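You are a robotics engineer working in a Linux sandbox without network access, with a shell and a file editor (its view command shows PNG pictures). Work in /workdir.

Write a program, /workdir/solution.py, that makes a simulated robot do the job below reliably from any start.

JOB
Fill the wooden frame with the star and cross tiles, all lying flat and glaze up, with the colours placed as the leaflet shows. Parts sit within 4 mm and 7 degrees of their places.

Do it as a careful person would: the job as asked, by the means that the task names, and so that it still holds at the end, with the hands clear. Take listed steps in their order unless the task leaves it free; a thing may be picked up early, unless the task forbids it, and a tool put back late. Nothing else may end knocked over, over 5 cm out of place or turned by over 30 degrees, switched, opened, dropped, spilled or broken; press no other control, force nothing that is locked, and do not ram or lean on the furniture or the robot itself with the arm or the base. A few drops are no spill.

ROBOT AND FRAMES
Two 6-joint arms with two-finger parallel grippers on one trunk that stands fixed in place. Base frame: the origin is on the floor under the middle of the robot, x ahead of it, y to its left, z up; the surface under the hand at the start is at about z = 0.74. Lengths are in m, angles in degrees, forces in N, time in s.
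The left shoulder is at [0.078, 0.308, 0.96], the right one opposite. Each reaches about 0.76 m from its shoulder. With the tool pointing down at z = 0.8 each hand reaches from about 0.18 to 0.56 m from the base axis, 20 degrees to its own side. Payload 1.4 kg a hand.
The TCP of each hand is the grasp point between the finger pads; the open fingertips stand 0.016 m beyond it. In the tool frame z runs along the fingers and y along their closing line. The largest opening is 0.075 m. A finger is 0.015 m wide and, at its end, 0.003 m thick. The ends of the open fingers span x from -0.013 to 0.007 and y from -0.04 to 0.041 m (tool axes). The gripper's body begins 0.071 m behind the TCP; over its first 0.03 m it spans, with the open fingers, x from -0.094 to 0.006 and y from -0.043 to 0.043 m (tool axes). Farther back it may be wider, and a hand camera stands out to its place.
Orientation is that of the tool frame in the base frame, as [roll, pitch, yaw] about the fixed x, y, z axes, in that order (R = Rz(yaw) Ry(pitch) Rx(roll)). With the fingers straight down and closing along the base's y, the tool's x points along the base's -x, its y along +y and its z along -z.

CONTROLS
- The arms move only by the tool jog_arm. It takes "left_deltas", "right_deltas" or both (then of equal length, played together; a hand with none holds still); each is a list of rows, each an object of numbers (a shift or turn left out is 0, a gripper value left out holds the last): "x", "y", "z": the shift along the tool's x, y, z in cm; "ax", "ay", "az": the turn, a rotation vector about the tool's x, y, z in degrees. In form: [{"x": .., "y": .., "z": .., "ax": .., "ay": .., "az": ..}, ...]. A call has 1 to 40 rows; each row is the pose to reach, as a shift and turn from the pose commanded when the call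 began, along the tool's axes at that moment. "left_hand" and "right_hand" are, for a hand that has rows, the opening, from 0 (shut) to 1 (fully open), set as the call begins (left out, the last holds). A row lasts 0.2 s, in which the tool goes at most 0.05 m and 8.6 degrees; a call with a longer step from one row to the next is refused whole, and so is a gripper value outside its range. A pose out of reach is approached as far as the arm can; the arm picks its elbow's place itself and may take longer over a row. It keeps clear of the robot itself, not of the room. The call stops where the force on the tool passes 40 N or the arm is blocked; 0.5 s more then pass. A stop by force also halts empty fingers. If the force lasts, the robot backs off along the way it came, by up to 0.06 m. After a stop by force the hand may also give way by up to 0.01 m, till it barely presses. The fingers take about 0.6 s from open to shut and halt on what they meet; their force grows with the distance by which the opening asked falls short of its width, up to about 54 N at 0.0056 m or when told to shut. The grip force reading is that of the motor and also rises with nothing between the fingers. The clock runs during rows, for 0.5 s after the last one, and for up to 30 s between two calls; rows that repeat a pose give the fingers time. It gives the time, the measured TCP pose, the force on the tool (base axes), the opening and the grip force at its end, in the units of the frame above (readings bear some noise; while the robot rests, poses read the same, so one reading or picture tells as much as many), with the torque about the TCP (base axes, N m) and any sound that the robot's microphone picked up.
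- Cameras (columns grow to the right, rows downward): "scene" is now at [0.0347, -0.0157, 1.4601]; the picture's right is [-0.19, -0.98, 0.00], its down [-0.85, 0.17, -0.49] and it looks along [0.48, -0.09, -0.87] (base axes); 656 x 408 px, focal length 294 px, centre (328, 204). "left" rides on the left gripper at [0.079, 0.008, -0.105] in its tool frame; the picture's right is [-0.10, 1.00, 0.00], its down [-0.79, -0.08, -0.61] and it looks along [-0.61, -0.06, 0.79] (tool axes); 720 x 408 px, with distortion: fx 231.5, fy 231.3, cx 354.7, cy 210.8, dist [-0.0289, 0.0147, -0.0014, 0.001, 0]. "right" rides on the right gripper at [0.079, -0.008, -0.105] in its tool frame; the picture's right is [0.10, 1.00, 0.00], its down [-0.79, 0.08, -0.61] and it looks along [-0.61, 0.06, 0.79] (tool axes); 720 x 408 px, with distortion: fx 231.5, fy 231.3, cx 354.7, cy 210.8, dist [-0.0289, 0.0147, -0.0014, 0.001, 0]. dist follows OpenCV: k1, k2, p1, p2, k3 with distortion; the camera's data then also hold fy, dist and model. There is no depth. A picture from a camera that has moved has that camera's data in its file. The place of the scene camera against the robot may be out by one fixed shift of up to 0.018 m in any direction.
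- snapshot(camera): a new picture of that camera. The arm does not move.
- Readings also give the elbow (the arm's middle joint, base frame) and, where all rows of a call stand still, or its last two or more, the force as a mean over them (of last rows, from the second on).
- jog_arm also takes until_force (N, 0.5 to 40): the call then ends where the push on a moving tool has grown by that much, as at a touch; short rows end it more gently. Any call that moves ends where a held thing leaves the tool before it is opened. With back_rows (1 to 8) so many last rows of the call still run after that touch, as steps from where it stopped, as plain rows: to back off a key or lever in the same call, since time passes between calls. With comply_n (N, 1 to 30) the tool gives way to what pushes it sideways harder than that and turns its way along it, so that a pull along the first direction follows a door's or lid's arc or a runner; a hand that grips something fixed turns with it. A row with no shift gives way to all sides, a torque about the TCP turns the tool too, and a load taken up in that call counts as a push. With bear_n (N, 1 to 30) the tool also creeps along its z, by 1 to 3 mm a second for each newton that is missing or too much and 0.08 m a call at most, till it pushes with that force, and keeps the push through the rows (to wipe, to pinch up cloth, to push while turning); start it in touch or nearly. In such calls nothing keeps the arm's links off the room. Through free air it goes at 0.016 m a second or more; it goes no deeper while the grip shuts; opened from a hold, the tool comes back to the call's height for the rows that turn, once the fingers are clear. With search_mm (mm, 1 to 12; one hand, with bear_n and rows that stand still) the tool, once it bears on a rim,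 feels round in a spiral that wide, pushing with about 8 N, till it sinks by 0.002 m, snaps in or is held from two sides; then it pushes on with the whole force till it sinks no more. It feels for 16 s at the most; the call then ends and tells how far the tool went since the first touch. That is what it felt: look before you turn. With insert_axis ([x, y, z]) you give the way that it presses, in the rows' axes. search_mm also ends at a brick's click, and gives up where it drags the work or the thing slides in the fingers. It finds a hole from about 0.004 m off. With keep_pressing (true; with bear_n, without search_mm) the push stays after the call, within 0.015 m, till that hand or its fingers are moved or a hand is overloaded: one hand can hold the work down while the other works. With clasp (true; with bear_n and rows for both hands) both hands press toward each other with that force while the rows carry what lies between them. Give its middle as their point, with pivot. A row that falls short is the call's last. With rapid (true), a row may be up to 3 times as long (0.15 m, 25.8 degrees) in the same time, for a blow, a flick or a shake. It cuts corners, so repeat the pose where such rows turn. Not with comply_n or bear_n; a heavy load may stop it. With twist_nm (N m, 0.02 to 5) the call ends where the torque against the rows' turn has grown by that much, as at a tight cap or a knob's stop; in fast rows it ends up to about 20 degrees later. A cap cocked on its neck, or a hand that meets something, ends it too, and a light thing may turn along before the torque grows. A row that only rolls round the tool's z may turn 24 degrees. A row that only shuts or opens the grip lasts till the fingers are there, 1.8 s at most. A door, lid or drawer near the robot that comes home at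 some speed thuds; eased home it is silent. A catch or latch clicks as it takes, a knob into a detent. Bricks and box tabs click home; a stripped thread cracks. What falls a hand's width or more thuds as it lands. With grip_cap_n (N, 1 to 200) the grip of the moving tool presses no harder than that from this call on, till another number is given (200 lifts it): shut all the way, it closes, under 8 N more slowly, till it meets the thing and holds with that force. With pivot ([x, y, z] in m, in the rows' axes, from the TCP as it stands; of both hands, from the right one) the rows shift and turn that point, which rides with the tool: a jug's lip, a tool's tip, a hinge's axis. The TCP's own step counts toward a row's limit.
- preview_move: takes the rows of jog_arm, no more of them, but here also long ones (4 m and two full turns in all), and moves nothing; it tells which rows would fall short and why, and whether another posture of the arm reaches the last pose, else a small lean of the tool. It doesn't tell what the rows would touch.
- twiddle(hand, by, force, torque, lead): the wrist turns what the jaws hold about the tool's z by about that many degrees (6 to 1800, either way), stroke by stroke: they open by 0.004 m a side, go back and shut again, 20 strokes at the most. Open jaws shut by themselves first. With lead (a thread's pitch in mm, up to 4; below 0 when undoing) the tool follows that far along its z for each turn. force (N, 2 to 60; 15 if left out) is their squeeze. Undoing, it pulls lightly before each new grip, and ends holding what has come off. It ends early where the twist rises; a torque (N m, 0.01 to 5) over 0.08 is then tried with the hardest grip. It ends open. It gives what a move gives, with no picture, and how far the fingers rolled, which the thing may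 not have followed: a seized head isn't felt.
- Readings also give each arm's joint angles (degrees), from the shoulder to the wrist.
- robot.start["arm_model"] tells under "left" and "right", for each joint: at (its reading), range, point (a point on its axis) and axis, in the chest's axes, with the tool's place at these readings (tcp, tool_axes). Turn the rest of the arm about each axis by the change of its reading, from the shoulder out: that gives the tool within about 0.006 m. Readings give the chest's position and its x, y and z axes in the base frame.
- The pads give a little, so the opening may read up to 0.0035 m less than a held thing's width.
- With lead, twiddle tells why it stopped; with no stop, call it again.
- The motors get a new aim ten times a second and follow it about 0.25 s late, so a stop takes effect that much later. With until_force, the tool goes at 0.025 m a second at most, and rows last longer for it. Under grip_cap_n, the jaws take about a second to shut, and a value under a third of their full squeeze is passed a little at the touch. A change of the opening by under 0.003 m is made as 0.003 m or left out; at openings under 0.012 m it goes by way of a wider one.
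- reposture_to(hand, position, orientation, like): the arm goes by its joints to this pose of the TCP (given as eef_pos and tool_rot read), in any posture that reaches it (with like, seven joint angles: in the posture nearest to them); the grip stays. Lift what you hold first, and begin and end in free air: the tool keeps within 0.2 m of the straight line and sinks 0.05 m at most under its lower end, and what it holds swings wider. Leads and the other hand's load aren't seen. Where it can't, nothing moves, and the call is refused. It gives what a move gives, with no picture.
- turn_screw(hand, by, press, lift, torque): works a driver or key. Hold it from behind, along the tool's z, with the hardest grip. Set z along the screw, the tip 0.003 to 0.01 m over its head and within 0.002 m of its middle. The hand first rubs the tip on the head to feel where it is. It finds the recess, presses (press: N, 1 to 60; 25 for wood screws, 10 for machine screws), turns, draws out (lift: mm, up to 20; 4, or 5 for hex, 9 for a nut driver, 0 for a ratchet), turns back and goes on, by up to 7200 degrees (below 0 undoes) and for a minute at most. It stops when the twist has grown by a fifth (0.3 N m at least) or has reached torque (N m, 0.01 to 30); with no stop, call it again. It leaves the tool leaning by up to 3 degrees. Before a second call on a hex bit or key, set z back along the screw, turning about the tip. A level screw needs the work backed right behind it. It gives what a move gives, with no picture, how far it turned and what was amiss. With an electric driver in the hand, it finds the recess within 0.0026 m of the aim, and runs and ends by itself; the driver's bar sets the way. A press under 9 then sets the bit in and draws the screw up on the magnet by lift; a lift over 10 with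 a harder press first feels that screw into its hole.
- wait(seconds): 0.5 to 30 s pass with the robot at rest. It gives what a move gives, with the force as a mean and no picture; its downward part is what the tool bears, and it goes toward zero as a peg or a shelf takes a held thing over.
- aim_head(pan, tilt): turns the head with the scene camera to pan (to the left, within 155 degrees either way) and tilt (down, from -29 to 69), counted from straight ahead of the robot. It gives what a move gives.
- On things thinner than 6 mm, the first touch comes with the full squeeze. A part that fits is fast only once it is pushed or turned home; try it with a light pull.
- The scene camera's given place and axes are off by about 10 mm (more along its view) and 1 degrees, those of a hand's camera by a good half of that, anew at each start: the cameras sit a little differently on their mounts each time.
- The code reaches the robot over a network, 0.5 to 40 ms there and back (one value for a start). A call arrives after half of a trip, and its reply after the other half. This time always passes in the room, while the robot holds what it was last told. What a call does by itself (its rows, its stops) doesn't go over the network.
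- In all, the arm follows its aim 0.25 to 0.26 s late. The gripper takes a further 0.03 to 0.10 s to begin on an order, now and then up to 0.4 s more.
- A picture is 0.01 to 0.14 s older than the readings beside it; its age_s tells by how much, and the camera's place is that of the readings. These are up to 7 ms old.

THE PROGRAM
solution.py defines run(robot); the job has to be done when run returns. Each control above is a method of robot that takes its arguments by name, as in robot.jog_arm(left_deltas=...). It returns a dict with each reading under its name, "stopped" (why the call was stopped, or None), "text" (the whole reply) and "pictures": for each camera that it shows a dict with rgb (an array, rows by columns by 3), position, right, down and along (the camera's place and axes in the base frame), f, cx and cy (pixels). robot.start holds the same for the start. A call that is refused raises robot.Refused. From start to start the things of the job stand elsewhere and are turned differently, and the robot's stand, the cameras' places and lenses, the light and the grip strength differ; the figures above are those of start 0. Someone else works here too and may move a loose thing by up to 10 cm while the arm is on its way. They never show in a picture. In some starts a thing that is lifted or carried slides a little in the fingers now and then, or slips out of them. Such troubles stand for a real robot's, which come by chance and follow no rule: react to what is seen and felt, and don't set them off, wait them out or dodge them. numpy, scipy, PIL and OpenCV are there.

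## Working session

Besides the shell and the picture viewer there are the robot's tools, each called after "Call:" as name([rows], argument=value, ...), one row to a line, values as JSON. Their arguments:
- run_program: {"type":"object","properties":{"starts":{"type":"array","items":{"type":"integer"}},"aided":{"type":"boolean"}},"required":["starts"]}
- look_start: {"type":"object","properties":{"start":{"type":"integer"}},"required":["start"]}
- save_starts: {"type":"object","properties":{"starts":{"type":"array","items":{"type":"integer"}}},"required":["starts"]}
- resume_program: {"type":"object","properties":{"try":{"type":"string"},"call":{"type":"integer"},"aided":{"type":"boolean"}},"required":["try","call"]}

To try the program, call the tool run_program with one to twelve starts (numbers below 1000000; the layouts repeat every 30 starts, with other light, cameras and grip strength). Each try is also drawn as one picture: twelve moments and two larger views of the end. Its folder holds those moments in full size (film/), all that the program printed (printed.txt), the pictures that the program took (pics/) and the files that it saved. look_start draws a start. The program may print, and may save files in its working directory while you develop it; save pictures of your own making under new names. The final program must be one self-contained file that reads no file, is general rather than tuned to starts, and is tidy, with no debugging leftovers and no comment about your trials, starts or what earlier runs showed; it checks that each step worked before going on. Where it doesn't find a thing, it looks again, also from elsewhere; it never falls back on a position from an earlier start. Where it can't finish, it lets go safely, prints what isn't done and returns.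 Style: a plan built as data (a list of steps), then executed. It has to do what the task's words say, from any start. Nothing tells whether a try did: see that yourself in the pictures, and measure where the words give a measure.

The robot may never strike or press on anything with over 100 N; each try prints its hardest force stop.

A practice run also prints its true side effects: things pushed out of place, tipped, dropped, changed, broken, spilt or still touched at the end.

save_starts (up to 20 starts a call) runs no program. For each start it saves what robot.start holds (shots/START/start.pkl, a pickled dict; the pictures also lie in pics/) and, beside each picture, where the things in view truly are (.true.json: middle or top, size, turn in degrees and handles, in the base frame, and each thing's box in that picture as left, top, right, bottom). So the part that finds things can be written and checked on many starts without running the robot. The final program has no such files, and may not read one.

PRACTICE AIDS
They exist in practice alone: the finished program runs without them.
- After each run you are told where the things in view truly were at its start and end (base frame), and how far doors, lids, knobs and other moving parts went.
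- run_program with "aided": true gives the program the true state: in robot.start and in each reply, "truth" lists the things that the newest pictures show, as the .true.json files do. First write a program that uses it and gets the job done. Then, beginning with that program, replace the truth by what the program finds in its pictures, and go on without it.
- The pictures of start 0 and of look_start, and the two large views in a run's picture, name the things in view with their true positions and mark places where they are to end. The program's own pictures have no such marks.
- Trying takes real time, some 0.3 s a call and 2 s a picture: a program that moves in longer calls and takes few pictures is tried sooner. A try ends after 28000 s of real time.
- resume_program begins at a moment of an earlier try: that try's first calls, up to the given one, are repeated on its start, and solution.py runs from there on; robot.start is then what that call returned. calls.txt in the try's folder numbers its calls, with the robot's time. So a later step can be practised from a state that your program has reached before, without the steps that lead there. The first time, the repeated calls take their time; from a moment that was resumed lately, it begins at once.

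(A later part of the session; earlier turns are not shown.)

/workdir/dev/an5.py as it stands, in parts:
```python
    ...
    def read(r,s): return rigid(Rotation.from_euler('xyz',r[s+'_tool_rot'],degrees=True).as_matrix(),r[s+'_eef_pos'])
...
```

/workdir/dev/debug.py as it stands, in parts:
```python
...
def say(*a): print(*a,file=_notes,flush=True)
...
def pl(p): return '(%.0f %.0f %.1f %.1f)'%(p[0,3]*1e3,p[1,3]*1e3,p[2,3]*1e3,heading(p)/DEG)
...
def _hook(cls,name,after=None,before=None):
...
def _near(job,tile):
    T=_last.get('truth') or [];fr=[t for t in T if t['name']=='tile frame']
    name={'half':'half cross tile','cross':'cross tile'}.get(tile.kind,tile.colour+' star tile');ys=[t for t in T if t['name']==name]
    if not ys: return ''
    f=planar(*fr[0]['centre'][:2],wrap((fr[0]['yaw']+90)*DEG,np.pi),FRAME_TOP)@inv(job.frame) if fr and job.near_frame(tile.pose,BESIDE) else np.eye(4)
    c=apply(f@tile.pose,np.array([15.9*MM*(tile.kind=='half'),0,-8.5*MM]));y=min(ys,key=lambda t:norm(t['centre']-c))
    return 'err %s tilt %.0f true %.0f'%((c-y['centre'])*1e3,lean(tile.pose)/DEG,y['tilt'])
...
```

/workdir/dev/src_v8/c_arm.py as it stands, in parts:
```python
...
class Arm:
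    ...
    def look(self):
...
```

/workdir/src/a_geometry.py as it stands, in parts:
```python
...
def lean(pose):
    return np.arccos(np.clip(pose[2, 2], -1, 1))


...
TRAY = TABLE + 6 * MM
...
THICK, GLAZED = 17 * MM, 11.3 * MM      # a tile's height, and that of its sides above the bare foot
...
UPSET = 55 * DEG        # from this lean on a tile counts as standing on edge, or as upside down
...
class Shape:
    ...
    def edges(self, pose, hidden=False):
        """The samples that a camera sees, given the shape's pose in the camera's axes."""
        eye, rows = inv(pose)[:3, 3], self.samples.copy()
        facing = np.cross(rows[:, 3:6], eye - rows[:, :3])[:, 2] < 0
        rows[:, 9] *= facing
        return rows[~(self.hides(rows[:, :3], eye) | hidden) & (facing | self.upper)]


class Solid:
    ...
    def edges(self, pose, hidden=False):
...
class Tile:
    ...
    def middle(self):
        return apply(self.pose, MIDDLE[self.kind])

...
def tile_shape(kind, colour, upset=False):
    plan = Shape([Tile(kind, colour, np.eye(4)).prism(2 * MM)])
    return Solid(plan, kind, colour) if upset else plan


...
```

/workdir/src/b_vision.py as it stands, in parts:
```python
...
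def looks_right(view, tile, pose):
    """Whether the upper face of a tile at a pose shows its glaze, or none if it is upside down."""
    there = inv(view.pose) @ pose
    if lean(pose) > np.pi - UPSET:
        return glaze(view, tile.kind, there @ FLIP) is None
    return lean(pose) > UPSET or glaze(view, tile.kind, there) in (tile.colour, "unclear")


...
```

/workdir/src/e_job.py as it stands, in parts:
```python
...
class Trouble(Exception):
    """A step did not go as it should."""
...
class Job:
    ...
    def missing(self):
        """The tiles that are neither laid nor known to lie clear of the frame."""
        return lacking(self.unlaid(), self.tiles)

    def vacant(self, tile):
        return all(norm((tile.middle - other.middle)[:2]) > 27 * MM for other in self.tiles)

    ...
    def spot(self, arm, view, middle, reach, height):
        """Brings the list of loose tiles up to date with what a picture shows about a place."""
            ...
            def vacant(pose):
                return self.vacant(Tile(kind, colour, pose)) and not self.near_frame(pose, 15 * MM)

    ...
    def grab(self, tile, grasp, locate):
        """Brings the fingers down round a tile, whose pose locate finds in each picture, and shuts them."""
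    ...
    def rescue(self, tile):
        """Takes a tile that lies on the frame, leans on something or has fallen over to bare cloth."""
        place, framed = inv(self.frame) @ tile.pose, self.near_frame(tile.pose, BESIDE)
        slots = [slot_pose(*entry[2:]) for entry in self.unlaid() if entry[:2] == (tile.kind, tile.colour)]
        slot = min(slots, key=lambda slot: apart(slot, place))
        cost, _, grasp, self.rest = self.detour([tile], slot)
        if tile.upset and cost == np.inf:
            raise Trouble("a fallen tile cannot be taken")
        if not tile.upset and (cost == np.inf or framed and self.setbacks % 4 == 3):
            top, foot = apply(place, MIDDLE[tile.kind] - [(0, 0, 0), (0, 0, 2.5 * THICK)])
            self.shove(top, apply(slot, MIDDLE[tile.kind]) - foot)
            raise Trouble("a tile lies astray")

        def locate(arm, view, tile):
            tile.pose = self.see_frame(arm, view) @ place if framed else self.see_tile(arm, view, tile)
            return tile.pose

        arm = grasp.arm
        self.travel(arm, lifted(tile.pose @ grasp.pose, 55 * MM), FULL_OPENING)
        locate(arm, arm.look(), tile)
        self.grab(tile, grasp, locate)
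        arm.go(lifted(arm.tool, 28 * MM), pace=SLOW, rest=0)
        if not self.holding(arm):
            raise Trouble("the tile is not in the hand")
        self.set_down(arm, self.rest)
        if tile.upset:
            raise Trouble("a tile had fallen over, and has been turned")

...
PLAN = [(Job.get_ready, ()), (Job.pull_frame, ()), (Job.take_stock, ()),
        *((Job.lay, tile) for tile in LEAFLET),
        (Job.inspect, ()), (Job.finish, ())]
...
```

```bash
cd /workdir && cat dev/t42.py dev/t45.py dev/t46.py; cat dev/debug.py; cat dev/x6.py; cat dev/looks.py; cat build.sh
```

```text
exec(open('/workdir/dev/lib.py').read());exec(open('/workdir/dev/solid0.py').read())
def cases(run,k,lo=0,hi=.3):
    L,F,P=runlog(run);c=[];used=[]
    for n,f in P.items():
        if 'scene' in f: continue
        for t in L[n][2].get('truth') or []:
            if 'tile' in t['name'] and t.get('tilt',0)>80:
                d=json.load(open(f.replace('.png','.json')));dist=norm(np.array(d['position'])-t['centre'])
                if lo<dist<hi and all(norm(np.array(d['position'])-u)>.03 for u in used):
                    v=load(f);px=v.pixels(np.array([t['centre']]))[0]
                    if 60<px[0]<660 and 40<px[1]<330: used.append(np.array(d['position']));c.append((dist,n,f,t))
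    c.sort(key=first);return L,F,P,c[:k]
if __name__=='__main__':
  ims=[]
  exec(open('/workdir/dev/replay.py').read().split('\n',1)[1])
  for run,k in (('026_start16',6),('028_start82',8),('026_start13',6),('025_start0',4)):
    L,F,P,c=cases(run,k)
    for dist,n,f,t in c:
        arm,v=arm_at(L,F,P,n);kind='half' if 'half' in t['name'] else 'cross';m=solid(kind,'teal');c0=np.array(t['centre'])
        floor=.758 if run=='025_start0' else .743
        grid=ground_grid(c0[:2],.05,1.5*MM,floor+THICK);t0=time.time()
        seeds=[p@FLIP for p in search(v,tile_shape(kind,'teal').top,grid,all_yaws(kind),3)]
        seeds+=[p@turn('z',y)@s for p in sorted(teal_patches(v,grid),key=lambda p:norm(p[:3,3]-c0))[:1] for y in np.arange(0,6.2,15*DEG) for s in stands(kind)]
        fits=[]
        for p in seeds:
            th=inv(v.pose)@p;e=m.edges(th);fr=carried(inv(p)@shift(*apply(p,MIDDLE[kind])),loose(4,4,4,1,8));f1=fit(v,e,th,fr,WIDE);f1.e=e;fits.append(f1)
        if not fits: print(run,n,'no seeds');continue
        fits.sort(key=merit,reverse=True);b=fits[0];p=v.pose@b.pose
        other=[merit(f) for f in fits if (v.pose@f.pose)[:3,2]@p[:3,2]<.8]
        print(run,n,'%.0f'%(dist*1e3),'merit %.2f other %.2f'%(merit(b),max(other,default=0)),'normal',p[:3,2].round(1),'x',p[:3,0].round(1),'err',((apply(p,np.array([15.9*MM*(kind=='half'),0,-THICK/2]))-c0)*1e3).round(),'%.1fs'%(time.time()-t0))
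        px=v.project(apply(b.pose,MIDDLE[kind][None]))[0];v.image=255*(v.image/255)**.8;e=m.edges(b.pose)
        ims.append(label(overlay(v,[(e[(e[:,9]==0)&e[:,6:9].any(1)],b.pose,(255,0,255)),(e[(e[:,9]==0)&~e[:,6:9].any(1)],b.pose,(0,0,255)),(e[e[:,9]==1],b.pose,(0,255,255))],2.2,np.maximum(np.r_[px-[55,50],px+[55,50]],0)),'%s %d %.2f'%(run[4:],n,merit(b))))
  sheet(ims,'/workdir/dev/a.png',6)
exec(open('/workdir/dev/looks.py').read())
# false upset finds: one flat tile is taken off the list, then spot_fallen is asked
from multiprocessing import Pool
def one(run):
    L,F,P,K=looks(run);out=[]
    ns=[int(l.split()[0]) for l in open(glob.glob('/workdir/runs/'+run)[0]+'/notes.txt') if ' spot ' in l]
    rng=np.random.default_rng(1)
    for n in rng.choice(ns,min(len(ns),int(sys.argv[1])),replace=False):
        arm,v,fr=restore(L,P,K,n);j=job_for(arm,fr);aim=apply(arm.tool,FINGERTIP)[:2]
        j.spot(arm,v,aim,.2,TRAY+THICK)
        near=[t for t in j.tiles if norm(t.middle[:2]-aim)<.1 and t.colour!='unclear']
        if not near: continue
        t=near[rng.integers(len(near))];gone=rng.uniform()<.6
        if gone: j.tiles.remove(t)
        j.missing=lambda:{(t.kind,t.colour):1};global GOOD
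        res=[];_l=looks_right
        def spy(view,tile,pose):
            r=_l(view,tile,pose);f=fit_among(view,j.obstacles(),tile,pose,loose(.5,.5,.5,.5,.5),FINE[1:]);res.append((round(merit(f),2),round(lean(pose)/DEG),r,round(norm(pose[:2,3]-t.pose[:2,3])*1e3)));return r
        globals()['looks_right']=spy;t0=time.time();s=j.spot_fallen(v,aim);globals()['looks_right']=_l
        up=max([r for r in res if r[1]>55 and r[2]],default=(0,));fl=max([r for r in res if r[1]<=55],default=(0,))
        out.append('%s %d %s %s gone %d flat %s upset %s -> %s %.1fs'%(run[4:],n,t.kind,t.colour,gone,tuple(map(float,fl)),tuple(map(float,up)),None if s is None else 'UPSET' if s.upset else 'flat',time.time()-t0))
    return out
runs=[os.path.basename(r) for r in sorted(glob.glob('/workdir/runs/02[78]_*')) if 'start82' not in r]
with Pool(2) as p: R=sum(p.map(one,runs,1),[])
open('/workdir/dev/t45.txt','w').write('\n'.join(R)+'\n');print(len(R))
exec(open('/workdir/dev/looks.py').read())
ims=[]
def stats(v,kind,there):
    out=[]
    for pts in (raised(inset(OUTLINE[kind][:,:2],4*MM),-THICK),):
        pts=around(pts,3*MM)[:,:3];px=v.project(apply(there,pts))[None];c=v.colours(px)[0][v.shows(px)[0]];out.append(np.median(c,0).round())
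        l=np.log(np.maximum(c,0)+5);out.append(np.percentile(l@[1,0,-1],[25,50,75]).round(2))
    return out
for run,n,kind,col in (('027_start30',67,'half','teal'),('027_start42',67,'half','teal'),('027_start48',341,'star','white'),('028_start63',145,'half','teal'),('028_start65',63,'star','blue')):
    L,F,P,K=looks(run);arm,v,fr=restore(L,P,K,n);j=job_for(arm,fr);aim=apply(arm.tool,FINGERTIP)[:2];j.spot(arm,v,aim,.2,TRAY+THICK);j.missing=lambda:{(kind,col):1}
    s=j.spot_fallen(v,aim)
    if s is None: continue
    there=inv(v.pose)@s.pose;print(run,*stats(v,kind,there));px=v.project(apply(there,MIDDLE[kind][None]))[0]
    ims.append(label(overlay(v,[(tile_shape(kind,col,True).edges(there),there,(255,0,255))],2.5,np.maximum(np.r_[px-[55,50],px+[55,50]],0)),run))
sheet(ims,'/workdir/dev/a.png',5)
exec(open('/workdir/dev/t42.py').read().split("if __name__")[0].split('\n',1)[1])
L,F,P,c=cases('026_start16',6)
for dist,n,f,t in c:
    arm,v=arm_at(L,F,P,n);j=job_for(arm,planar(.3,-.2,0,FRAME_TOP));j.missing=lambda:{('cross','teal'):1};s=j.spot_fallen(v,t['centre'][:2])
    print(n,s and (round(lean(s.pose)/DEG),stats(v,'cross',inv(v.pose)@s.pose)))


# ======== development hooks (not part of the final program)
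import time as _time, pickle as _pickle, functools as _ft, os as _os, traceback as _tb
np.set_printoptions(precision=1,suppress=True,linewidth=220,floatmode='fixed')
_notes=open('notes.txt','w');_LOG=[];_FITS=[];_N=[0];_last={}
def say(*a): print(*a,file=_notes,flush=True)
def six(m): return np.asarray(m)/np.repeat([MM,DEG],3)
def pl(p): return '(%.0f %.0f %.1f %.1f)'%(p[0,3]*1e3,p[1,3]*1e3,p[2,3]*1e3,heading(p)/DEG)
class _Rec:
    def __init__(s,robot): s.robot=robot;s.start=robot.start;s.Refused=robot.Refused;_LOG.append(('start',{},{k:v for k,v in dict(robot.start).items() if k!='pictures'}))
    def __getattr__(s,name):
        def call(**kw):
            _N[0]+=1
            try: r=getattr(s.robot,name)(**kw)
            except s.Refused as e: say(_N[0],'!!! REFUSED',name,e);_LOG.append(('refused',kw,{}));raise
            d=dict(r)
            if 'pictures' in d: d['pictures']={c:{k:v for k,v in p.items() if k!='rgb'} for c,p in d['pictures'].items()}
            _LOG.append((name,kw,d));_last.update(d)
            if d.get('stopped') or 'out of reach' in d.get('text',''): say(_N[0],'!!!',d.get('stopped'),[l for l in d['text'].split('\n') if 'reach' in l])
            extra=[l for l in d.get('text','').split('\n') if any(w in l for w in('sound','heard','thud','click','slip','left the','microphone'))]
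            if extra: say(_N[0],'!!! text',extra)
            return r
        return call
def _hook(cls,name,after=None,before=None):
    f=getattr(cls,name,None)
    if f is None: return
    @_ft.wraps(f)
    def g(s,*a,**k):
        c=before(s,*a,**k) if before else None
        try: r=f(s,*a,**k)
        except Trouble as e:
            if not getattr(e,'said',0):
                say(_N[0],'TROUBLE in',name,e,'sc %.2f'%_last['bf'].score if 'bf' in _last else '');e.said=1
                if 'bf' in _last: _keep('bad',_last['bf'])
            raise
        if after: after(s,r,c,*a,**k)
        return r
    setattr(cls,name,g)
_fit=fit
def fit(view,edges,*a,**k): r=_fit(view,edges,*a,**k);r.edges=edges;r.view=view;_last['all']=_last.get('all',[])[-60:]+[r];return r
_bf=best_fit
def best_fit(*a,**k): _last['bf']=_bf(*a,**k);_last['bfs']=_last.get('bfs',[])[-5:]+[_last['bf']];return _last['bf']
def _keep(kind,f,**more):
    arm=_last.get('arm');_FITS.append(dict(n=_last.get('shot'),kind=kind,pose=f.pose,score=f.score,edges=f.edges.astype(np.float16),**more,**(dict(side=arm.side,op=arm.opening,cam=arm.camera,tool=arm.tool) if arm else {})))
def _find(pose): return min(_last['all'],key=lambda f:abs(f.pose-pose).max())
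def _pic(s,r,c): _last['arm']=s;_last['shot']=_N[0]
_hook(Arm,'picture',_pic)
def _fol(s,r,c,path,*a,**k):
    if a[0]<FAST and k.get('rest',2):
        e=apply(forward(s.side,s.joints),FINGERTIP)-apply(forward(s.side,path[-1]),FINGERTIP);cs,sn=np.cos(s.joints[0]),np.sin(s.joints[0])
        say(_N[0],'   move',s.side[0],'%.0f'%(a[0]*1e3),'want',(path[-1]-c)/DEG,'err',(s.joints-path[-1])/DEG,'rtz',np.array([cs*e[0]+sn*e[1],cs*e[1]-sn*e[0],e[2]])*1e3,'bias',s.bias/DEG)
VERBOSE=False
_hook(Arm,'follow',_fol,lambda s,*a,**k:s.joints.copy())
_hook(Arm,'calibrate',lambda s,r,c:say(_N[0],'CALIBRATE',s.side,r,six(untwist(inv(s.given)@s.camera)),'sc %.2f'%_last['bf'].score))
def _acc(s,r,c,view,found): _last['fit']=found
_hook(Arm,'accept',_acc)
def _truth(slot,tile):
    T=_last.get('truth') or [];fr=[t for t in T if t['name']=='tile frame']
    name={'half':'half cross tile','cross':'cross tile'}.get(tile.kind,tile.colour+' star tile');ys=[t for t in T if t['name']==name]
    if not fr or not ys: return None
    f=planar(*fr[0]['centre'][:2],wrap((fr[0]['yaw']+90)*DEG,np.pi),FRAME_TOP)@slot@shift(15.9*MM*(tile.kind=='half'))
    y=min(ys,key=lambda t:norm(t['centre']-f[:3,3]));return np.r_[apply(inv(f),np.array(y['centre'])+[0,0,.0085])*1e3,y['tilt']]
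def _true(slot,tile,t):
    r=_truth(slot,tile);return '' if r is None else ' %s%s'%(t,r)
def _sc(): return 'sc %.2f seen %.2f'%(_last['fit'].score,_last['fit'].seen)
def _frame(s,r,c,arm,*a,**k):
    t='';_keep('frame',_last['fit'],laid=[(t.kind,t.colour,t.pose) for t in s.laid])
    if _last.get('slot') is not None and s.held:
        off=inv(s.frame@_last['slot'])@arm.tool@s.held.pose;t='OFF %s miss %.1f'%(six(untwist(off)),sideways(off,s.held.kind)*1e3)+_true(_last['slot'],s.held,'T')
    say(_N[0],' frame',pl(s.frame),'b(%.0f %.0f)'%tuple(arm.base[:2,3]*1e3),_sc(),'dq',arm.error/DEG,t)
_hook(Job,'see_frame',_frame)
def _tile(s,r,c,arm,view,tile,*a,**k):
    t='';_keep('tile',_last['fit'],tile=(tile.kind,tile.colour))
    if _last.get('grasp') is not None: t='OFF %s'%six(untwist(inv(tile.pose)@arm.tool@inv(_last['grasp'].pose)))
    say(_N[0],' tile',pl(tile.pose),_sc(),'dq',arm.error/DEG,t)
_hook(Job,'see_tile',_tile)
def _held(s,r,c,arm,*a,**k):
    f=_find(inv(arm.camera)@s.held.pose);_keep('held',f,tile=(s.held.kind,s.held.colour))
    say(_N[0],' held',six(untwist(_last['grasp'].pose@s.held.pose)),'sc %.2f seen %.2f op %.1f'%(f.score,f.seen,arm.opening*1e3),'SLID' if f is _last['bf'] else '')
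_hook(Job,'see_held',_held)
def _pick(s,tile,grasp,*a,**k):
    _last['grasp']=grasp;_last['slot']=None
    say(_N[0],'GRAB',grasp.arm.side,tile.kind,tile.colour,pl(tile.pose),'tilt %.0f w %.0f op %.0f cost %.1f'%(grasp.tilt/DEG,grasp.width*1e3,grasp.opening*1e3,grasp.cost))
_hook(Job,'grab',None,_pick)
def _ins(s,arm,slot,*a,**k): _last['slot']=slot;say(_N[0],'INSERT',pl(slot),'aside',leeway(s.shape,s.held.kind,slot)[:2]*1e3,'q',(arm.angles(s.frame@slot@inv(s.held.pose))/DEG).round().astype(int))
_hook(Job,'enter',None,_ins)
_hook(Job,'seat',None,lambda s,arm,slot:say(_N[0],'SEAT lowest %.1f'%(s.lowest(arm,slot)*1e3),'snug',(inv(slot)@snug(slot,[slot_pose(*e[2:]) for e in s.unlaid()]))[:2,3]*1e3))
_seated=seated
def seated(view,obstacles,tile):
    f=_seated(view,obstacles,tile);_last['ev'].append('%.2f%s%s'%(merit(f)-FLAT[tile.kind],'' if glaze(view,tile.kind,f.pose) in (tile.colour,'unclear') else 'n','' if f.seen>.7 else '?'))
    _FITS.append(dict(n=view.n,kind='laid',pose=f.pose,score=f.score,edges=f.edges.astype(np.float16),tile=(tile.kind,tile.colour),slot=tile.slot,cam=view.pose,true=_truth(tile.slot,tile)));return f
def _lk(s,r,c): r.n=_N[0];_LOOKS[_N[0]]=dict(base=s.base,error=s.error,doubt=s.doubt,camera=s.camera,joints=s.joints,side=s.side,frame=_last['job'].frame)
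_LOOKS={};_hook(Arm,'look',_lk);_hook(Job,'park',None,lambda s,*a:_last.update(job=s))
def _chk(s,r,c,tile,views,*a):
    t=_truth(tile.slot,tile);ok=None if t is None else abs(t[2])<1.5 and t[3]<3 and norm(t[:2])<6
    say(_N[0],' check' if r and ok is not False and len(_last['ev'])<2 or (a and not r and not ok) else 'CHECK' if not r or ok is False or len(_last['ev'])>3 else ' check',tile.kind,pl(tile.slot),r,' '.join(_last['ev']),six(untwist(inv(tile.slot)@tile.pose))[[0,1,5]],_true(tile.slot,tile,'T'),'WRONG' if ok is not None and ok!=r else '')
_hook(Job,'check',_chk,lambda s,*a:_last.update(ev=[]))
def _near(job,tile):
    T=_last.get('truth') or [];fr=[t for t in T if t['name']=='tile frame']
    name={'half':'half cross tile','cross':'cross tile'}.get(tile.kind,tile.colour+' star tile');ys=[t for t in T if t['name']==name]
    if not ys: return ''
    f=planar(*fr[0]['centre'][:2],wrap((fr[0]['yaw']+90)*DEG,np.pi),FRAME_TOP)@inv(job.frame) if fr and job.near_frame(tile.pose,BESIDE) else np.eye(4)
    c=apply(f@tile.pose,np.array([15.9*MM*(tile.kind=='half'),0,-8.5*MM]));y=min(ys,key=lambda t:norm(t['centre']-c))
    return 'err %s tilt %.0f true %.0f'%((c-y['centre'])*1e3,lean(tile.pose)/DEG,y['tilt'])
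_tri=triangulate
def triangulate(views,obstacles,tile):
    r=list(_tri(views,obstacles,tile));sc,pose=max(r,key=first,default=(0,tile.pose));say(_N[0],'TRIANGULATE' if sc>.4 else ' triangulate',tile.kind,tile.colour,'%.2f'%sc,pl(pose),'lean %.0f'%(lean(pose)/DEG))
    for v in views: _FITS.append(dict(n=v.n,kind='bad',pose=inv(v.pose)@pose,score=sc,edges=tile_shape(tile.kind,tile.colour).edges(inv(v.pose)@pose).astype(np.float16)))
    return r
_hook(Job,'look_about',None,lambda s,x,y:say(_N[0],'LOOK %.0f %.0f'%(x*1e3,y*1e3),'missing',dict(s.missing()) if len(s.missing())<3 else ''))
def _res(s,tile): say(_N[0],'RESCUE',tile.kind,tile.colour,pl(tile.pose),_near(s,tile))
_hook(Job,'rescue',None,_res)
_hook(Job,'spot',lambda s,r,c,*a,**k:say(_N[0],' spot',len(s.tiles),' '.join(t.kind[0]+t.colour[0]+pl(t.pose) for t in s.tiles)))
_hook(Job,'shove',None,lambda s,p,w:say(_N[0],'SHOVE',p*1e3,w*1e3))
_hook(Job,'set_down',None,lambda s,arm,rest,*a,**k:say(_N[0],'SET DOWN',pl(rest)))
_hook(Job,'survey',lambda s,r,c,*a,**k:say(_N[0],'SURVEY',pl(s.frame)))
_hook(Job,'direct_route',lambda s,r,c,*a,**k:say(_N[0],'ROUTE %.1f'%r[0]))
_hook(Job,'detour',lambda s,r,c,*a,**k:say(_N[0],'DETOUR %.1f'%r[0]))
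for _n in ('travel','approach','pull_frame','drag','find_tiles','recover','lay','steer','confirm','hunt','pick','get_ready','inspect'): _hook(Job,_n)
_wp=work_place
def work_place(*a): r=_wp(*a);say(_N[0],'WORK PLACE',pl(r));return r
_run=run
def run(robot):
    t=_time.time()
    try: _run(_Rec(robot))
    except Exception: say(_tb.format_exc());raise
    finally:
        say('END real time %.0f'%(_time.time()-t),'clock',_last.get('clock'),'calls',_N[0]);_pickle.dump((_LOG,_FITS),open('log.pkl','wb'));_pickle.dump(_LOOKS,open('looks.pkl','wb'))

# ---- fault injection: tiles are let go beside their slots, or on the way
_inj=np.random.default_rng();_hit=set()
_enter,_seat=Job.enter,Job.seat
def enter(s,arm,slot):
    key=tuple(slot[:2,3].round(3));u=_inj.uniform() if key not in _hit else 1;s.injected=u<P_BESIDE
    _hit.add(key)
    if P_BESIDE<u<P_BESIDE+DROP:
        f=_inj.uniform(0,1.25);goal=s.carry(arm,slot,THICK+25*MM);a,b=[lifted(p,max(0,TRAVEL-apply(p,FINGERTIP)[2])) for p in (arm.tool,goal)]
        at=a@twist(untwist(inv(a)@b)*min(f,1))
        say(_N[0],'INJECT drop',s.held.kind,s.held.colour,'%.2f'%f,pl(at))
        arm.go(a,at,rest=0);arm.go(a@twist(untwist(inv(a)@b)*min(f+.04,1)),opening=arm.opening+8*MM,rest=3);arm.grip(0)
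        raise Trouble('dropped')
    if not s.injected: return _enter(s,arm,slot)
    _last['slot']=slot
    for k in range(200):
        a=_inj.uniform(0,6.3);r=_inj.uniform(3.5,5.5)*MM;place=slot@planar(r*np.cos(a),r*np.sin(a),_inj.normal()*3*DEG)
        if (s.shape.heights(apply(place,inset(OUTLINE[s.held.kind][:,:2],2*MM)@np.eye(2,3)))[:,0]>-9*MM).any(): break
    say(_N[0],'INJECT',s.held.kind,pl(slot),six(untwist(inv(slot)@place)))
    s.travel(arm,s.carry(arm,place,THICK+25*MM));s.place_held(arm,place)
    arm.go(s.carry(arm,place,THICK+5*MM),pace=SLOW);s.place_held(arm,place);s.ease(arm,place,THICK+1*MM);s.place_held(arm,place)
def seat(s,arm,slot):
    if not s.injected: return _seat(s,arm,slot)
    tile=replace(s.held,pose=slot,slot=slot);s.let_go(arm);return tile
Job.enter,Job.seat=enter,seat
P_BESIDE,DROP=.15,.2
exec(open('/workdir/dev/replay.py').read())
def looks(run):
    L,F,P=runlog(run);K=pickle.load(open(sorted(glob.glob(f'/workdir/runs/{run}*'))[0]+'/looks.pkl','rb'));return L,F,P,K
def restore(L,P,K,n):
    k=K[n];a=Arm(FakeRobot(state(L,n)),k['side'])
    for key in('base','error','doubt','camera','joints'): setattr(a,key,k[key])
    v=load(P[n]);a.picture=lambda:v;return a,a.look(),k['frame']
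#!/bin/bash
cd /workdir
if [ "$1" = final ]; then cat src/*.py > solution.py; else cat src/*.py dev/debug.py "$@" > solution.py; fi
python3 -c "import ast;ast.parse(open('solution.py').read())"
```

```bash
cd /workdir && cat dev/t45.txt | tail -20; ls runs | tail -30
```

```text
start70 141 half teal gone 1 flat (0.75, 3.0, 1.0, 0.0) upset (0.54, 87.0, 1.0, 12.0) -> flat 3.4s
start70 63 star blue gone 1 flat (0.7, 1.0, 1.0, 1.0) upset (0.34, 95.0, 1.0, 27.0) -> flat 1.6s
start70 270 cross teal gone 1 flat (0.74, 3.0, 1.0, 1.0) upset (0.36, 85.0, 1.0, 4.0) -> flat 1.5s
start70 413 half teal gone 1 flat (0.78, 2.0, 1.0, 4.0) upset (0.0,) -> flat 3.4s
start70 112 half teal gone 1 flat (0.75, 4.0, 1.0, 1.0) upset (0.66, 80.0, 1.0, 7.0) -> flat 2.5s
start73 229 star white gone 1 flat (0.88, 2.0, 1.0, 0.0) upset (0.4, 85.0, 1.0, 16.0) -> flat 1.4s
start73 83 star white gone 1 flat (0.86, 1.0, 1.0, 1.0) upset (0.34, 107.0, 1.0, 50.0) -> flat 1.8s
start73 340 cross teal gone 1 flat (0.72, 2.0, 1.0, 1.0) upset (0.54, 68.0, 1.0, 4.0) -> flat 2.0s
start73 505 half teal gone 1 flat (0.76, 4.0, 1.0, 3.0) upset (0.0,) -> flat 2.5s
start73 204 star yellow gone 1 flat (0.69, 1.0, 1.0, 0.0) upset (0.41, 160.0, 1.0, 1.0) -> flat 2.7s
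start76 172 half teal gone 1 flat (0.72, 3.0, 1.0, 1.0) upset (0.0,) -> flat 3.5s
start76 61 star yellow gone 1 flat (0.66, 3.0, 1.0, 0.0) upset (0.0,) -> flat 1.6s
start76 357 cross teal gone 1 flat (0.71, 1.0, 1.0, 0.0) upset (0.47, 81.0, 1.0, 13.0) -> flat 1.8s
start76 508 half teal gone 1 flat (0.8, 4.0, 1.0, 1.0) upset (0.63, 62.0, 1.0, 10.0) -> flat 2.5s
start76 151 half teal gone 1 flat (0.79, 4.0, 1.0, 0.0) upset (0.68, 71.0, 1.0, 4.0) -> flat 2.6s
start81 187 half teal gone 1 flat (0.74, 1.0, 1.0, 0.0) upset (0.68, 91.0, 1.0, 5.0) -> flat 3.7s
start81 105 star blue gone 0 flat (0.0,) upset (0.33, 95.0, 1.0, 74.0) -> None 0.9s
start81 401 cross teal gone 1 flat (0.76, 1.0, 1.0, 0.0) upset (0.0,) -> flat 1.8s
start81 523 star yellow gone 1 flat (0.77, 1.0, 1.0, 0.0) upset (0.35, 80.0, 1.0, 14.0) -> flat 1.0s
start81 161 half teal gone 0 flat (0.0,) upset (0.0,) -> None 2.4s
026_start13
026_start16
026_start2
026_start23
026_start28
026_start7
027_start30
027_start33
027_start36
027_start39
027_start41
027_start42
027_start44
027_start45
027_start47
027_start48
027_start49
027_start50
028_start61
028_start62
028_start63
028_start64
028_start65
028_start67
028_start68
028_start70
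028_start73
028_start76
028_start81
028_start82
```

```bash
cd /workdir && grep UPSET dev/t45.txt; sed -i 's/pts=around(pts,3\*MM)\[:,:3\];px=v.project(apply(there,pts))\[None\];c=v.colours(px)\[0\]\[v.shows(px)\[0\]\];/pts=around(pts,3*MM)[:,:3];px=v.project(apply(there,pts))[None];c=v.colours(px)[0][v.shows(px)[0]]\n        if not len(c): continue\n        /' dev/t46.py && timeout 500 python3 dev/t46.py 2>&1 | tail -20
```

```text
start30 67 half teal gone 0 flat (0.66, 5.0, 0.0, 102.0) upset (0.62, 167.0, 1.0, 102.0) -> UPSET 2.8s
start42 67 half teal gone 0 flat (0.74, 6.0, 0.0, 133.0) upset (0.7, 171.0, 1.0, 132.0) -> UPSET 2.7s
start48 341 star white gone 0 flat (0.52, 0.0, 0.0, 89.0) upset (0.75, 175.0, 1.0, 89.0) -> UPSET 1.3s
start63 145 half teal gone 0 flat (0.57, 47.0, 0.0, 74.0) upset (0.55, 85.0, 1.0, 76.0) -> UPSET 2.3s
start65 63 star blue gone 0 flat (0.39, 1.0, 0.0, 90.0) upset (0.59, 151.0, 1.0, 90.0) -> UPSET 1.2s
027_start30 [204. 225. 221.] [-0.    0.    0.05]
027_start42 [169. 205. 207.] [-0.24 -0.19 -0.17]
027_start48 [217. 212. 197.] [0.07 0.09 0.17]
028_start63
028_start65 [226. 217. 194.] [0.04 0.15 0.4 ]
635 None
964 (180, [array([167., 161., 138.], dtype=float32), array([0.18, 0.18, 0.18])])
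383 (179, [array([167., 161., 138.], dtype=float32), array([0.18, 0.18, 0.18])])
431 (179, [array([168., 162., 140.], dtype=float32), array([0.18, 0.18, 0.18])])
455 (180, [array([165., 159., 137.], dtype=float32), array([0.18, 0.18, 0.18])])
491 (81, [])
```

```bash
cd /workdir && python3 - <<'E'
import re
p='src/e_job.py';s=open(p).read()
old="""        locate(arm, arm.look(), tile)
        self.grab(tile, grasp, locate)
"""
new="""        locate(arm, view := arm.look(), tile)
        if tile.upset and not framed:
            self.spot(arm, view, tile.middle[:2], 0.14, TRAY + THICK)
            if not self.vacant(tile) or not looks_right(view, tile, tile.pose):
                raise Trouble("the tile has not fallen over after all")
        self.grab(tile, grasp, locate)
"""
assert old in s;open(p,'w').write(s.replace(old,new))
p='dev/debug.py';s=open(p).read()
s=s.replace("edges=tile_shape(tile.kind,tile.colour).edges(inv(v.pose)@pose)","edges=tile_shape(tile.kind,tile.colour,lean(pose)>UPSET).edges(inv(v.pose)@pose)")
s=s.replace("_hook(Job,'shove',","""_hook(Job,'spot_fallen',lambda s,r,c,*a:say(_N[0],'FALLEN',r and (r.kind,r.colour,pl(r.pose),_near(s,r))))
def _tr(s,*a):
    T=[(t['name'],np.round(t['centre'],3).tolist(),round(t['tilt'])) for t in _last.get('truth') or [] if 'tile' in t['name'] and t.get('tilt',0)>5];say(_N[0],'ODD',T)
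_hook(Job,'set_on_edge',_tr,_tr)
_hook(Job,'shove',""")
open(p,'w').write(s)
E
cat > dev/x7.py <<'E'

# ---- test of righting: take stock as after a setback, then stop
_ts=Job.take_stock
def take_stock(s):
    if not s.setbacks: raise Trouble('test')
    _ts(s)
    if s.missing(): raise Trouble('still missing %s'%s.missing())
PLAN[:]=[(Job.get_ready,()),(take_stock,()),(Job.finish,())]
E
./build.sh dev/x7.py; grep -n "" runs/028_start82/calls.txt | sed -n 140,152p | cut -c1-150; grep -v move runs/028_start82/notes.txt | awk '$1>=135 && $1<=160' | cut -c1-170
```

```text
140:140 238.4 s jog_arm
141:141 239.8 s jog_arm
142:142 240.5 s reposture_to
143:143 242.1 s jog_arm
144:144 243.6 s jog_arm
145:145 245.3 s jog_arm
146:146 246.8 s jog_arm
147:147 249.1 s jog_arm
148:148 249.1 s snapshot
149:149 254.0 s jog_arm
150:150 254.0 s snapshot
151:151 257.4 s jog_arm
152:152 257.4 s snapshot
135  tile (370 -239 764.9 70.8) sc 0.64 seen 1.00 dq [ 3.2 -3.5  3.5 -3.8  0.5  3.3] OFF [ 3.5 -1.2  1.9 -1.7 -0.8  1.4]
137  tile (371 -240 764.4 71.2) sc 0.64 seen 1.00 dq [ 3.4 -3.7  3.6 -3.8  0.6  3.4] OFF [ 0.8  0.9  0.5 -1.4 -0.4 -0.2]
139  held [ 0.5 -1.3 -0.7  1.6 -0.1  1.0] sc 0.63 seen 0.71 op 29.5 
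140 INSERT (64 32 0.0 180.0) aside [-1.0 -0.0] q [ 41  62  57  56  82 -43]
141 !!! stopped in row 5 (right hand): the held thing left the tool; the commanded pose is now the measured one []
141 !!! text ['stopped in row 5 (right hand): the held thing left the tool; the commanded pose is now the measured one']
142 TROUBLE in travel the arm was stopped on its way sc 0.66
146 LOOK 375 -181 missing {('half', 'teal'): 1}
148  spot 13 ct(538 -182 761.4 81.9) ht(441 -132 757.1 -92.8) ht(359 -325 760.8 -5.0) ht(451 -232 760.8 -168.0) ht(353 -145 760.0 7.3) ht(446 -323 759.5 177.5) sw(467 300
148 LOOK 430 -100 missing {('half', 'teal'): 1}
150  frame (359 35 775.0 -5.0) b(-6 12) sc 0.75 seen 0.56 dq [ 2.3 -3.5  4.6 -4.8 -0.9  2.8] 
152  frame (359 35 775.0 -5.3) b(-5 13) sc 0.69 seen 0.67 dq [ 2.3 -3.3  4.6 -4.9 -0.7  2.3] 
154  frame (359 35 775.0 -6.1) b(-10 10) sc 0.67 seen 0.37 dq [ 2.2 -3.2  4.6 -5.6 -1.5  3.4] 
154 TRIANGULATE half teal 0.69 (90 -164 -13.4 -88.9) lean 3
156  frame (359 35 775.0 -2.7) b(-6 15) sc 0.61 seen 0.98 dq [ 2.1 -2.0  1.4 -2.9 -1.2  0.1] 
156  spot 13 ht(444 -133 757.3 -91.0) ht(360 -147 756.2 8.6) ht(460 -232 757.8 -166.2) ct(546 -178 758.5 84.1) ht(359 -325 760.8 -5.0) ht(446 -323 759.5 177.5) sw(467 300
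156 LOOK 300 -100 missing {('half', 'teal'): 1}
158  frame (359 35 775.0 -3.1) b(-5 16) sc 0.74 seen 0.36 dq [ 2.3 -2.4  1.6 -2.6 -0.6  0.9] 
160  frame (359 35 775.0 -2.7) b(-5 18) sc 0.65 seen 0.51 dq [ 2.3 -2.0  1.5 -2.8 -1.6  0.7] 
```

Call:
resume_program(try="028_start82", call=147, aided=true)

```text
start 82: the program ran to its end; ended at 507 s after 129 calls; force stops 0; side effects: none; picture: runs/029_start82/film.png
truly, at the start (base frame, m): tile frame middle [0.505, 0.048, 0.757], turned -67.0 degrees; blue star tile middle [0.387, 0.282, 0.754], turned -87.0 degrees; yellow star tile middle [0.468, 0.374, 0.754], turned -61.0 degrees; cross tile middle [0.566, 0.332, 0.754], turned -67.0 degrees; yellow star tile middle [0.383, 0.37, 0.754], turned -48.0 degrees; white star tile middle [0.472, 0.285, 0.754], turned -35.0 degrees; white star tile middle [0.464, 0.462, 0.754], turned -74.0 degrees; blue star tile middle [0.379, 0.458, 0.754], turned -22.0 degrees; half cross tile middle [0.376, -0.17, 0.754], turned -83.0 degrees; cross tile middle [0.542, -0.208, 0.754], turned -98.0 degrees; half cross tile middle [0.382, -0.351, 0.754], turned -96.0 degrees; half cross tile middle [0.378, -0.256, 0.754], turned -18.0 degrees; half cross tile middle [0.433, -0.345, 0.754], turned 87.0 degrees; half cross tile middle [0.441, -0.261, 0.754], turned 102.0 degrees; half cross tile middle [0.442, -0.176, 0.754], turned 177.0 degrees; yellow t-shirt middle [0.352, -0.559, 0.773], its own corners (two of the hem, then the upper outer ends) [[0.287, -0.554, 0.741], [0.325, -0.563, 0.741], [0.376, -0.652, 0.741], [0.302, -0.48, 0.741]], the middle of its top edge [0.448, -0.575, 0.741], 22% lying open
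truly, at the end (base frame, m): tile frame middle [0.368, 0.009, 0.757], turned -95.0 degrees; blue star tile middle [0.387, 0.282, 0.754], turned -87.0 degrees; yellow star tile middle [0.468, 0.374, 0.754], turned -61.0 degrees; cross tile middle [0.566, 0.332, 0.754], turned -67.0 degrees; yellow star tile middle [0.383, 0.37, 0.754], turned -48.0 degrees; white star tile middle [0.472, 0.285, 0.754], turned -35.0 degrees; white star tile middle [0.464, 0.462, 0.754], turned -74.0 degrees; blue star tile middle [0.379, 0.458, 0.754], turned -22.0 degrees; half cross tile middle [0.376, -0.17, 0.754], turned -83.0 degrees; cross tile middle [0.542, -0.208, 0.754], turned -98.0 degrees; half cross tile middle [0.382, -0.351, 0.754], turned -96.0 degrees; half cross tile middle [0.249, 0.195, 0.748], turned 57.0 degrees; half cross tile middle [0.433, -0.345, 0.754], turned 87.0 degrees; half cross tile middle [0.441, -0.261, 0.754], turned 102.0 degrees; half cross tile middle [0.442, -0.176, 0.754], turned 177.0 degrees; yellow t-shirt middle [0.352, -0.559, 0.773], its own corners (two of the hem, then the upper outer ends) [[0.287, -0.554, 0.741], [0.325, -0.563, 0.741], [0.376, -0.652, 0.741], [0.302, -0.48, 0.741]], the middle of its top edge [0.448, -0.575, 0.741], 22% lying open
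Setback in take_stock(): test
Setback in take_stock(): a tile had fallen over, and has been turned
Setback in take_stock(): a tile had fallen over, and has been turned
```

```bash
cd /workdir && grep -v move runs/029_start82/notes.txt | cut -c1-190
```

```text
6 SURVEY (366 -5 775.0 -5.1)
12 CALIBRATE left True [ 8.0  3.6  6.9 -0.4 -0.3  0.4] sc 0.87
13  frame (363 16 775.0 -6.2) b(0 0) sc 0.60 seen 0.88 dq [-1.0 -4.4  4.7 -3.7 -1.6 -0.1] 
20 CALIBRATE right True [-0.1  6.9 -0.7 -0.2  0.3 -0.3] sc 0.89
21  frame (363 16 775.0 -5.9) b(-10 17) sc 0.63 seen 0.87 dq [-0.6 -3.4  3.7 -3.8 -1.3  0.8] 
29  frame (363 16 775.0 -6.3) b(-3 3) sc 0.63 seen 0.87 dq [-1.4 -3.8  5.5 -5.2 -1.8 -0.3] 
33  frame (363 16 775.0 -5.8) b(-10 17) sc 0.65 seen 0.87 dq [-0.3 -3.1  3.6 -3.8 -1.2  0.9] 
33 LOOK 420 295 missing 
37  spot 7 sw(461 286 757.0 9.0) sw(455 461 757.8 15.4) sy(377 371 752.3 41.4) sb(374 461 752.3 22.0) sy(459 374 756.1 28.1) sb(380 283 752.2 2.3) ct(549 331 760.6 23.8)
37 FALLEN None
37 LOOK 420 -305 missing {('half', 'teal'): 6, ('cross', 'teal'): 1}
41  spot 11 ht(356 -330 754.7 -7.9) ht(438 -142 756.9 -95.0) ht(354 -152 757.8 5.2) ht(433 -327 760.3 173.5) sw(461 286 757.0 9.0) sw(455 461 757.8 15.4) sy(377 371 752.3 41.4) sb(374 461 75
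41 FALLEN ('half', 'teal', '(366 -246 738.6 41.3)', 'err [-7.9 20.2 -6.6] tilt 90 true 90')
41 RESCUE half teal (366 -246 738.6 41.3) err [-7.9 20.2 -6.6] tilt 90 true 90
44 SURVEY (363 16 775.0 -5.8)
44 DETOUR 9.0
47  tile (365 -247 742.5 -0.4) sc 0.77 seen 1.00 dq [-0.0 -2.4  3.6 -4.5 -1.1  1.6] 
47  spot 12 ht(356 -150 757.2 5.6) ht(357 -334 758.7 -6.9) ht(448 -242 762.0 -169.4) ht(438 -142 756.9 -95.0) ht(433 -327 760.3 173.5) sw(461 286 757.0 9.0) sw(455 461 757.8 15.4) sy(377 371
47 GRAB right half teal (365 -247 742.5 -0.4) tilt 10 w 17 op 37 cost 1.1
49  tile (365 -248 744.2 4.3) sc 0.83 seen 1.00 dq [-0.2 -3.3  4.3 -4.9 -1.5  1.0] OFF [ 6.1  6.7 -0.0  0.3 -0.2 -0.6]
51  tile (365 -247 743.5 -5.8) sc 0.80 seen 1.00 dq [-0.2 -3.4  4.4 -4.9 -1.5  1.0] OFF [13.6  0.3  0.5 -0.3  0.5  3.0]
53  tile (365 -248 745.2 14.7) sc 0.78 seen 1.00 dq [-0.2 -3.1  4.3 -5.0 -1.5  0.9] OFF [-6.3  2.5 -1.1  0.9 -1.0 -2.2]
55  tile (365 -247 744.2 -2.3) sc 0.83 seen 1.00 dq [-0.2 -3.3  4.4 -4.9 -1.4  0.9] OFF [ 3.9 -1.3  1.4 -0.7  1.0  1.1]
57  tile (365 -247 744.5 -4.0) sc 0.81 seen 1.00 dq [-0.2 -3.2  4.4 -4.9 -1.4  1.0] OFF [-1.3 -0.0  0.4 -0.8  0.8 -0.1]
59 SET DOWN (489 -499 739.7 -30.0)
59 ODD [('half cross tile', [0.376, -0.257, 0.791], 89)]
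67 ODD [('half cross tile', [0.497, -0.501, 0.755], 90)]
67 TROUBLE in rescue a tile had fallen over, and has been turned sc 0.81
75  frame (363 16 775.0 -5.9) b(-0 -0) sc 0.60 seen 0.85 dq [-1.6 -4.4  5.2 -4.1 -1.8 -0.9] 
79  frame (363 16 775.0 -5.9) b(-10 17) sc 0.67 seen 0.90 dq [-0.4 -3.9  2.7 -2.2 -1.1  0.8] 
79 LOOK 489 -499 missing {('half', 'teal'): 1, ('cross', 'teal'): 1}
81  spot 12 ht(453 -316 765.2 176.0) ht(356 -150 757.2 5.6) ht(357 -334 758.7 -6.9) ht(448 -242 762.0 -169.4) ht(438 -142 756.9 -95.0) sw(461 286 757.0 9.0) sw(455 461 757.8 15.4) sy(377 371
81 FALLEN ('half', 'teal', '(493 -485 743.3 121.3)', 'err [ 0.6 22.8  4.1] tilt 89 true 90')
81 RESCUE half teal (493 -485 743.3 121.3) err [ 0.6 22.8  4.1] tilt 89 true 90
84 SURVEY (363 16 775.0 -5.9)
84 DETOUR 11.3
87  tile (492 -485 744.6 7.5) sc 0.73 seen 1.00 dq [-0.1 -2.5  2.2 -2.9 -1.1  0.8] OFF [43.4  2.4  3.8 -0.8 -0.7 10.1]
87  spot 12 ht(453 -316 765.2 176.0) ht(356 -150 757.2 5.6) ht(357 -334 758.7 -6.9) ht(448 -242 762.0 -169.4) ht(438 -142 756.9 -95.0) sw(461 286 757.0 9.0) sw(455 461 757.8 15.4) sy(377 371
87 GRAB right half teal (492 -485 744.6 7.5) tilt 20 w 17 op 37 cost 1.7
89  tile (493 -485 745.1 54.0) sc 0.72 seen 1.00 dq [-0.1 -2.3  2.3 -2.8 -1.1  0.9] OFF [ 7.8  4.4  2.4 -0.9  1.3 -2.4]
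91  tile (492 -486 745.5 125.9) sc 0.75 seen 1.00 dq [-0.0 -2.2  2.2 -2.8 -1.1  0.8] OFF [ 8.6  0.2 -1.0  0.3  0.1 -1.7]
93  tile (492 -486 745.2 128.5) sc 0.72 seen 1.00 dq [ 0.0 -2.3  2.2 -2.8 -1.1  0.9] OFF [ 1.5  0.8 -0.3 -0.3  0.3  0.3]
95  tile (492 -485 744.9 -16.1) sc 0.67 seen 1.00 dq [-0.0 -2.4  2.2 -2.9 -1.0  0.9] OFF [-0.1 -0.9  0.8 -0.7  0.6  2.2]
97 SET DOWN (279 189 740.2 -120.0)
97 ODD [('half cross tile', [0.495, -0.5, 0.78], 90)]
102 !!! None ["right hand out of reach, approached as far as the arm can: row 32 (row 32: the arm would meet the robot's body; short by 0.003 m and 0.0 degrees)"]
106 ODD []
106 TROUBLE in rescue a tile had fallen over, and has been turned sc 0.67
114  frame (363 16 775.0 -6.0) b(-0 -1) sc 0.60 seen 0.86 dq [-1.6 -4.5  5.0 -3.8 -1.9 -0.8] 
118  frame (363 16 775.0 -6.0) b(-14 13) sc 0.70 seen 0.88 dq [-0.7 -3.0  4.2 -5.1 -1.4  0.8] 
118 LOOK 279 189 missing {('half', 'teal'): 1, ('cross', 'teal'): 1}
122  spot 13 sy(382 374 765.6 40.4) sy(469 378 764.2 27.5) sb(386 286 762.6 1.2) ht(257 191 760.0 146.4) ht(453 -316 765.2 176.0) ht(356 -150 757.2 5.6) ht(357 -334 758.7 -6.9) ht(448 -242 7
122 FALLEN None
122 LOOK 493 -485 missing {('cross', 'teal'): 1}
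126  spot 13 ht(450 -329 759.7 175.2) sy(382 374 765.6 40.4) sy(469 378 764.2 27.5) sb(386 286 762.6 1.2) ht(257 191 760.0 146.4) ht(356 -150 757.2 5.6) ht(357 -334 758.7 -6.9) ht(448 -242 7
126 FALLEN None
126 LOOK 366 -246 missing {('cross', 'teal'): 1}
128  spot 14 ht(357 -160 763.0 5.5) ct(546 -200 763.1 80.8) ht(358 -340 762.6 -7.5) ht(444 -341 762.3 174.3) ht(450 -250 767.0 -169.9) ht(438 -152 768.6 -93.5) sy(382 374 765.6 40.4) sy(469 
128 FALLEN None
END real time 223 clock 507.2 calls 129
```

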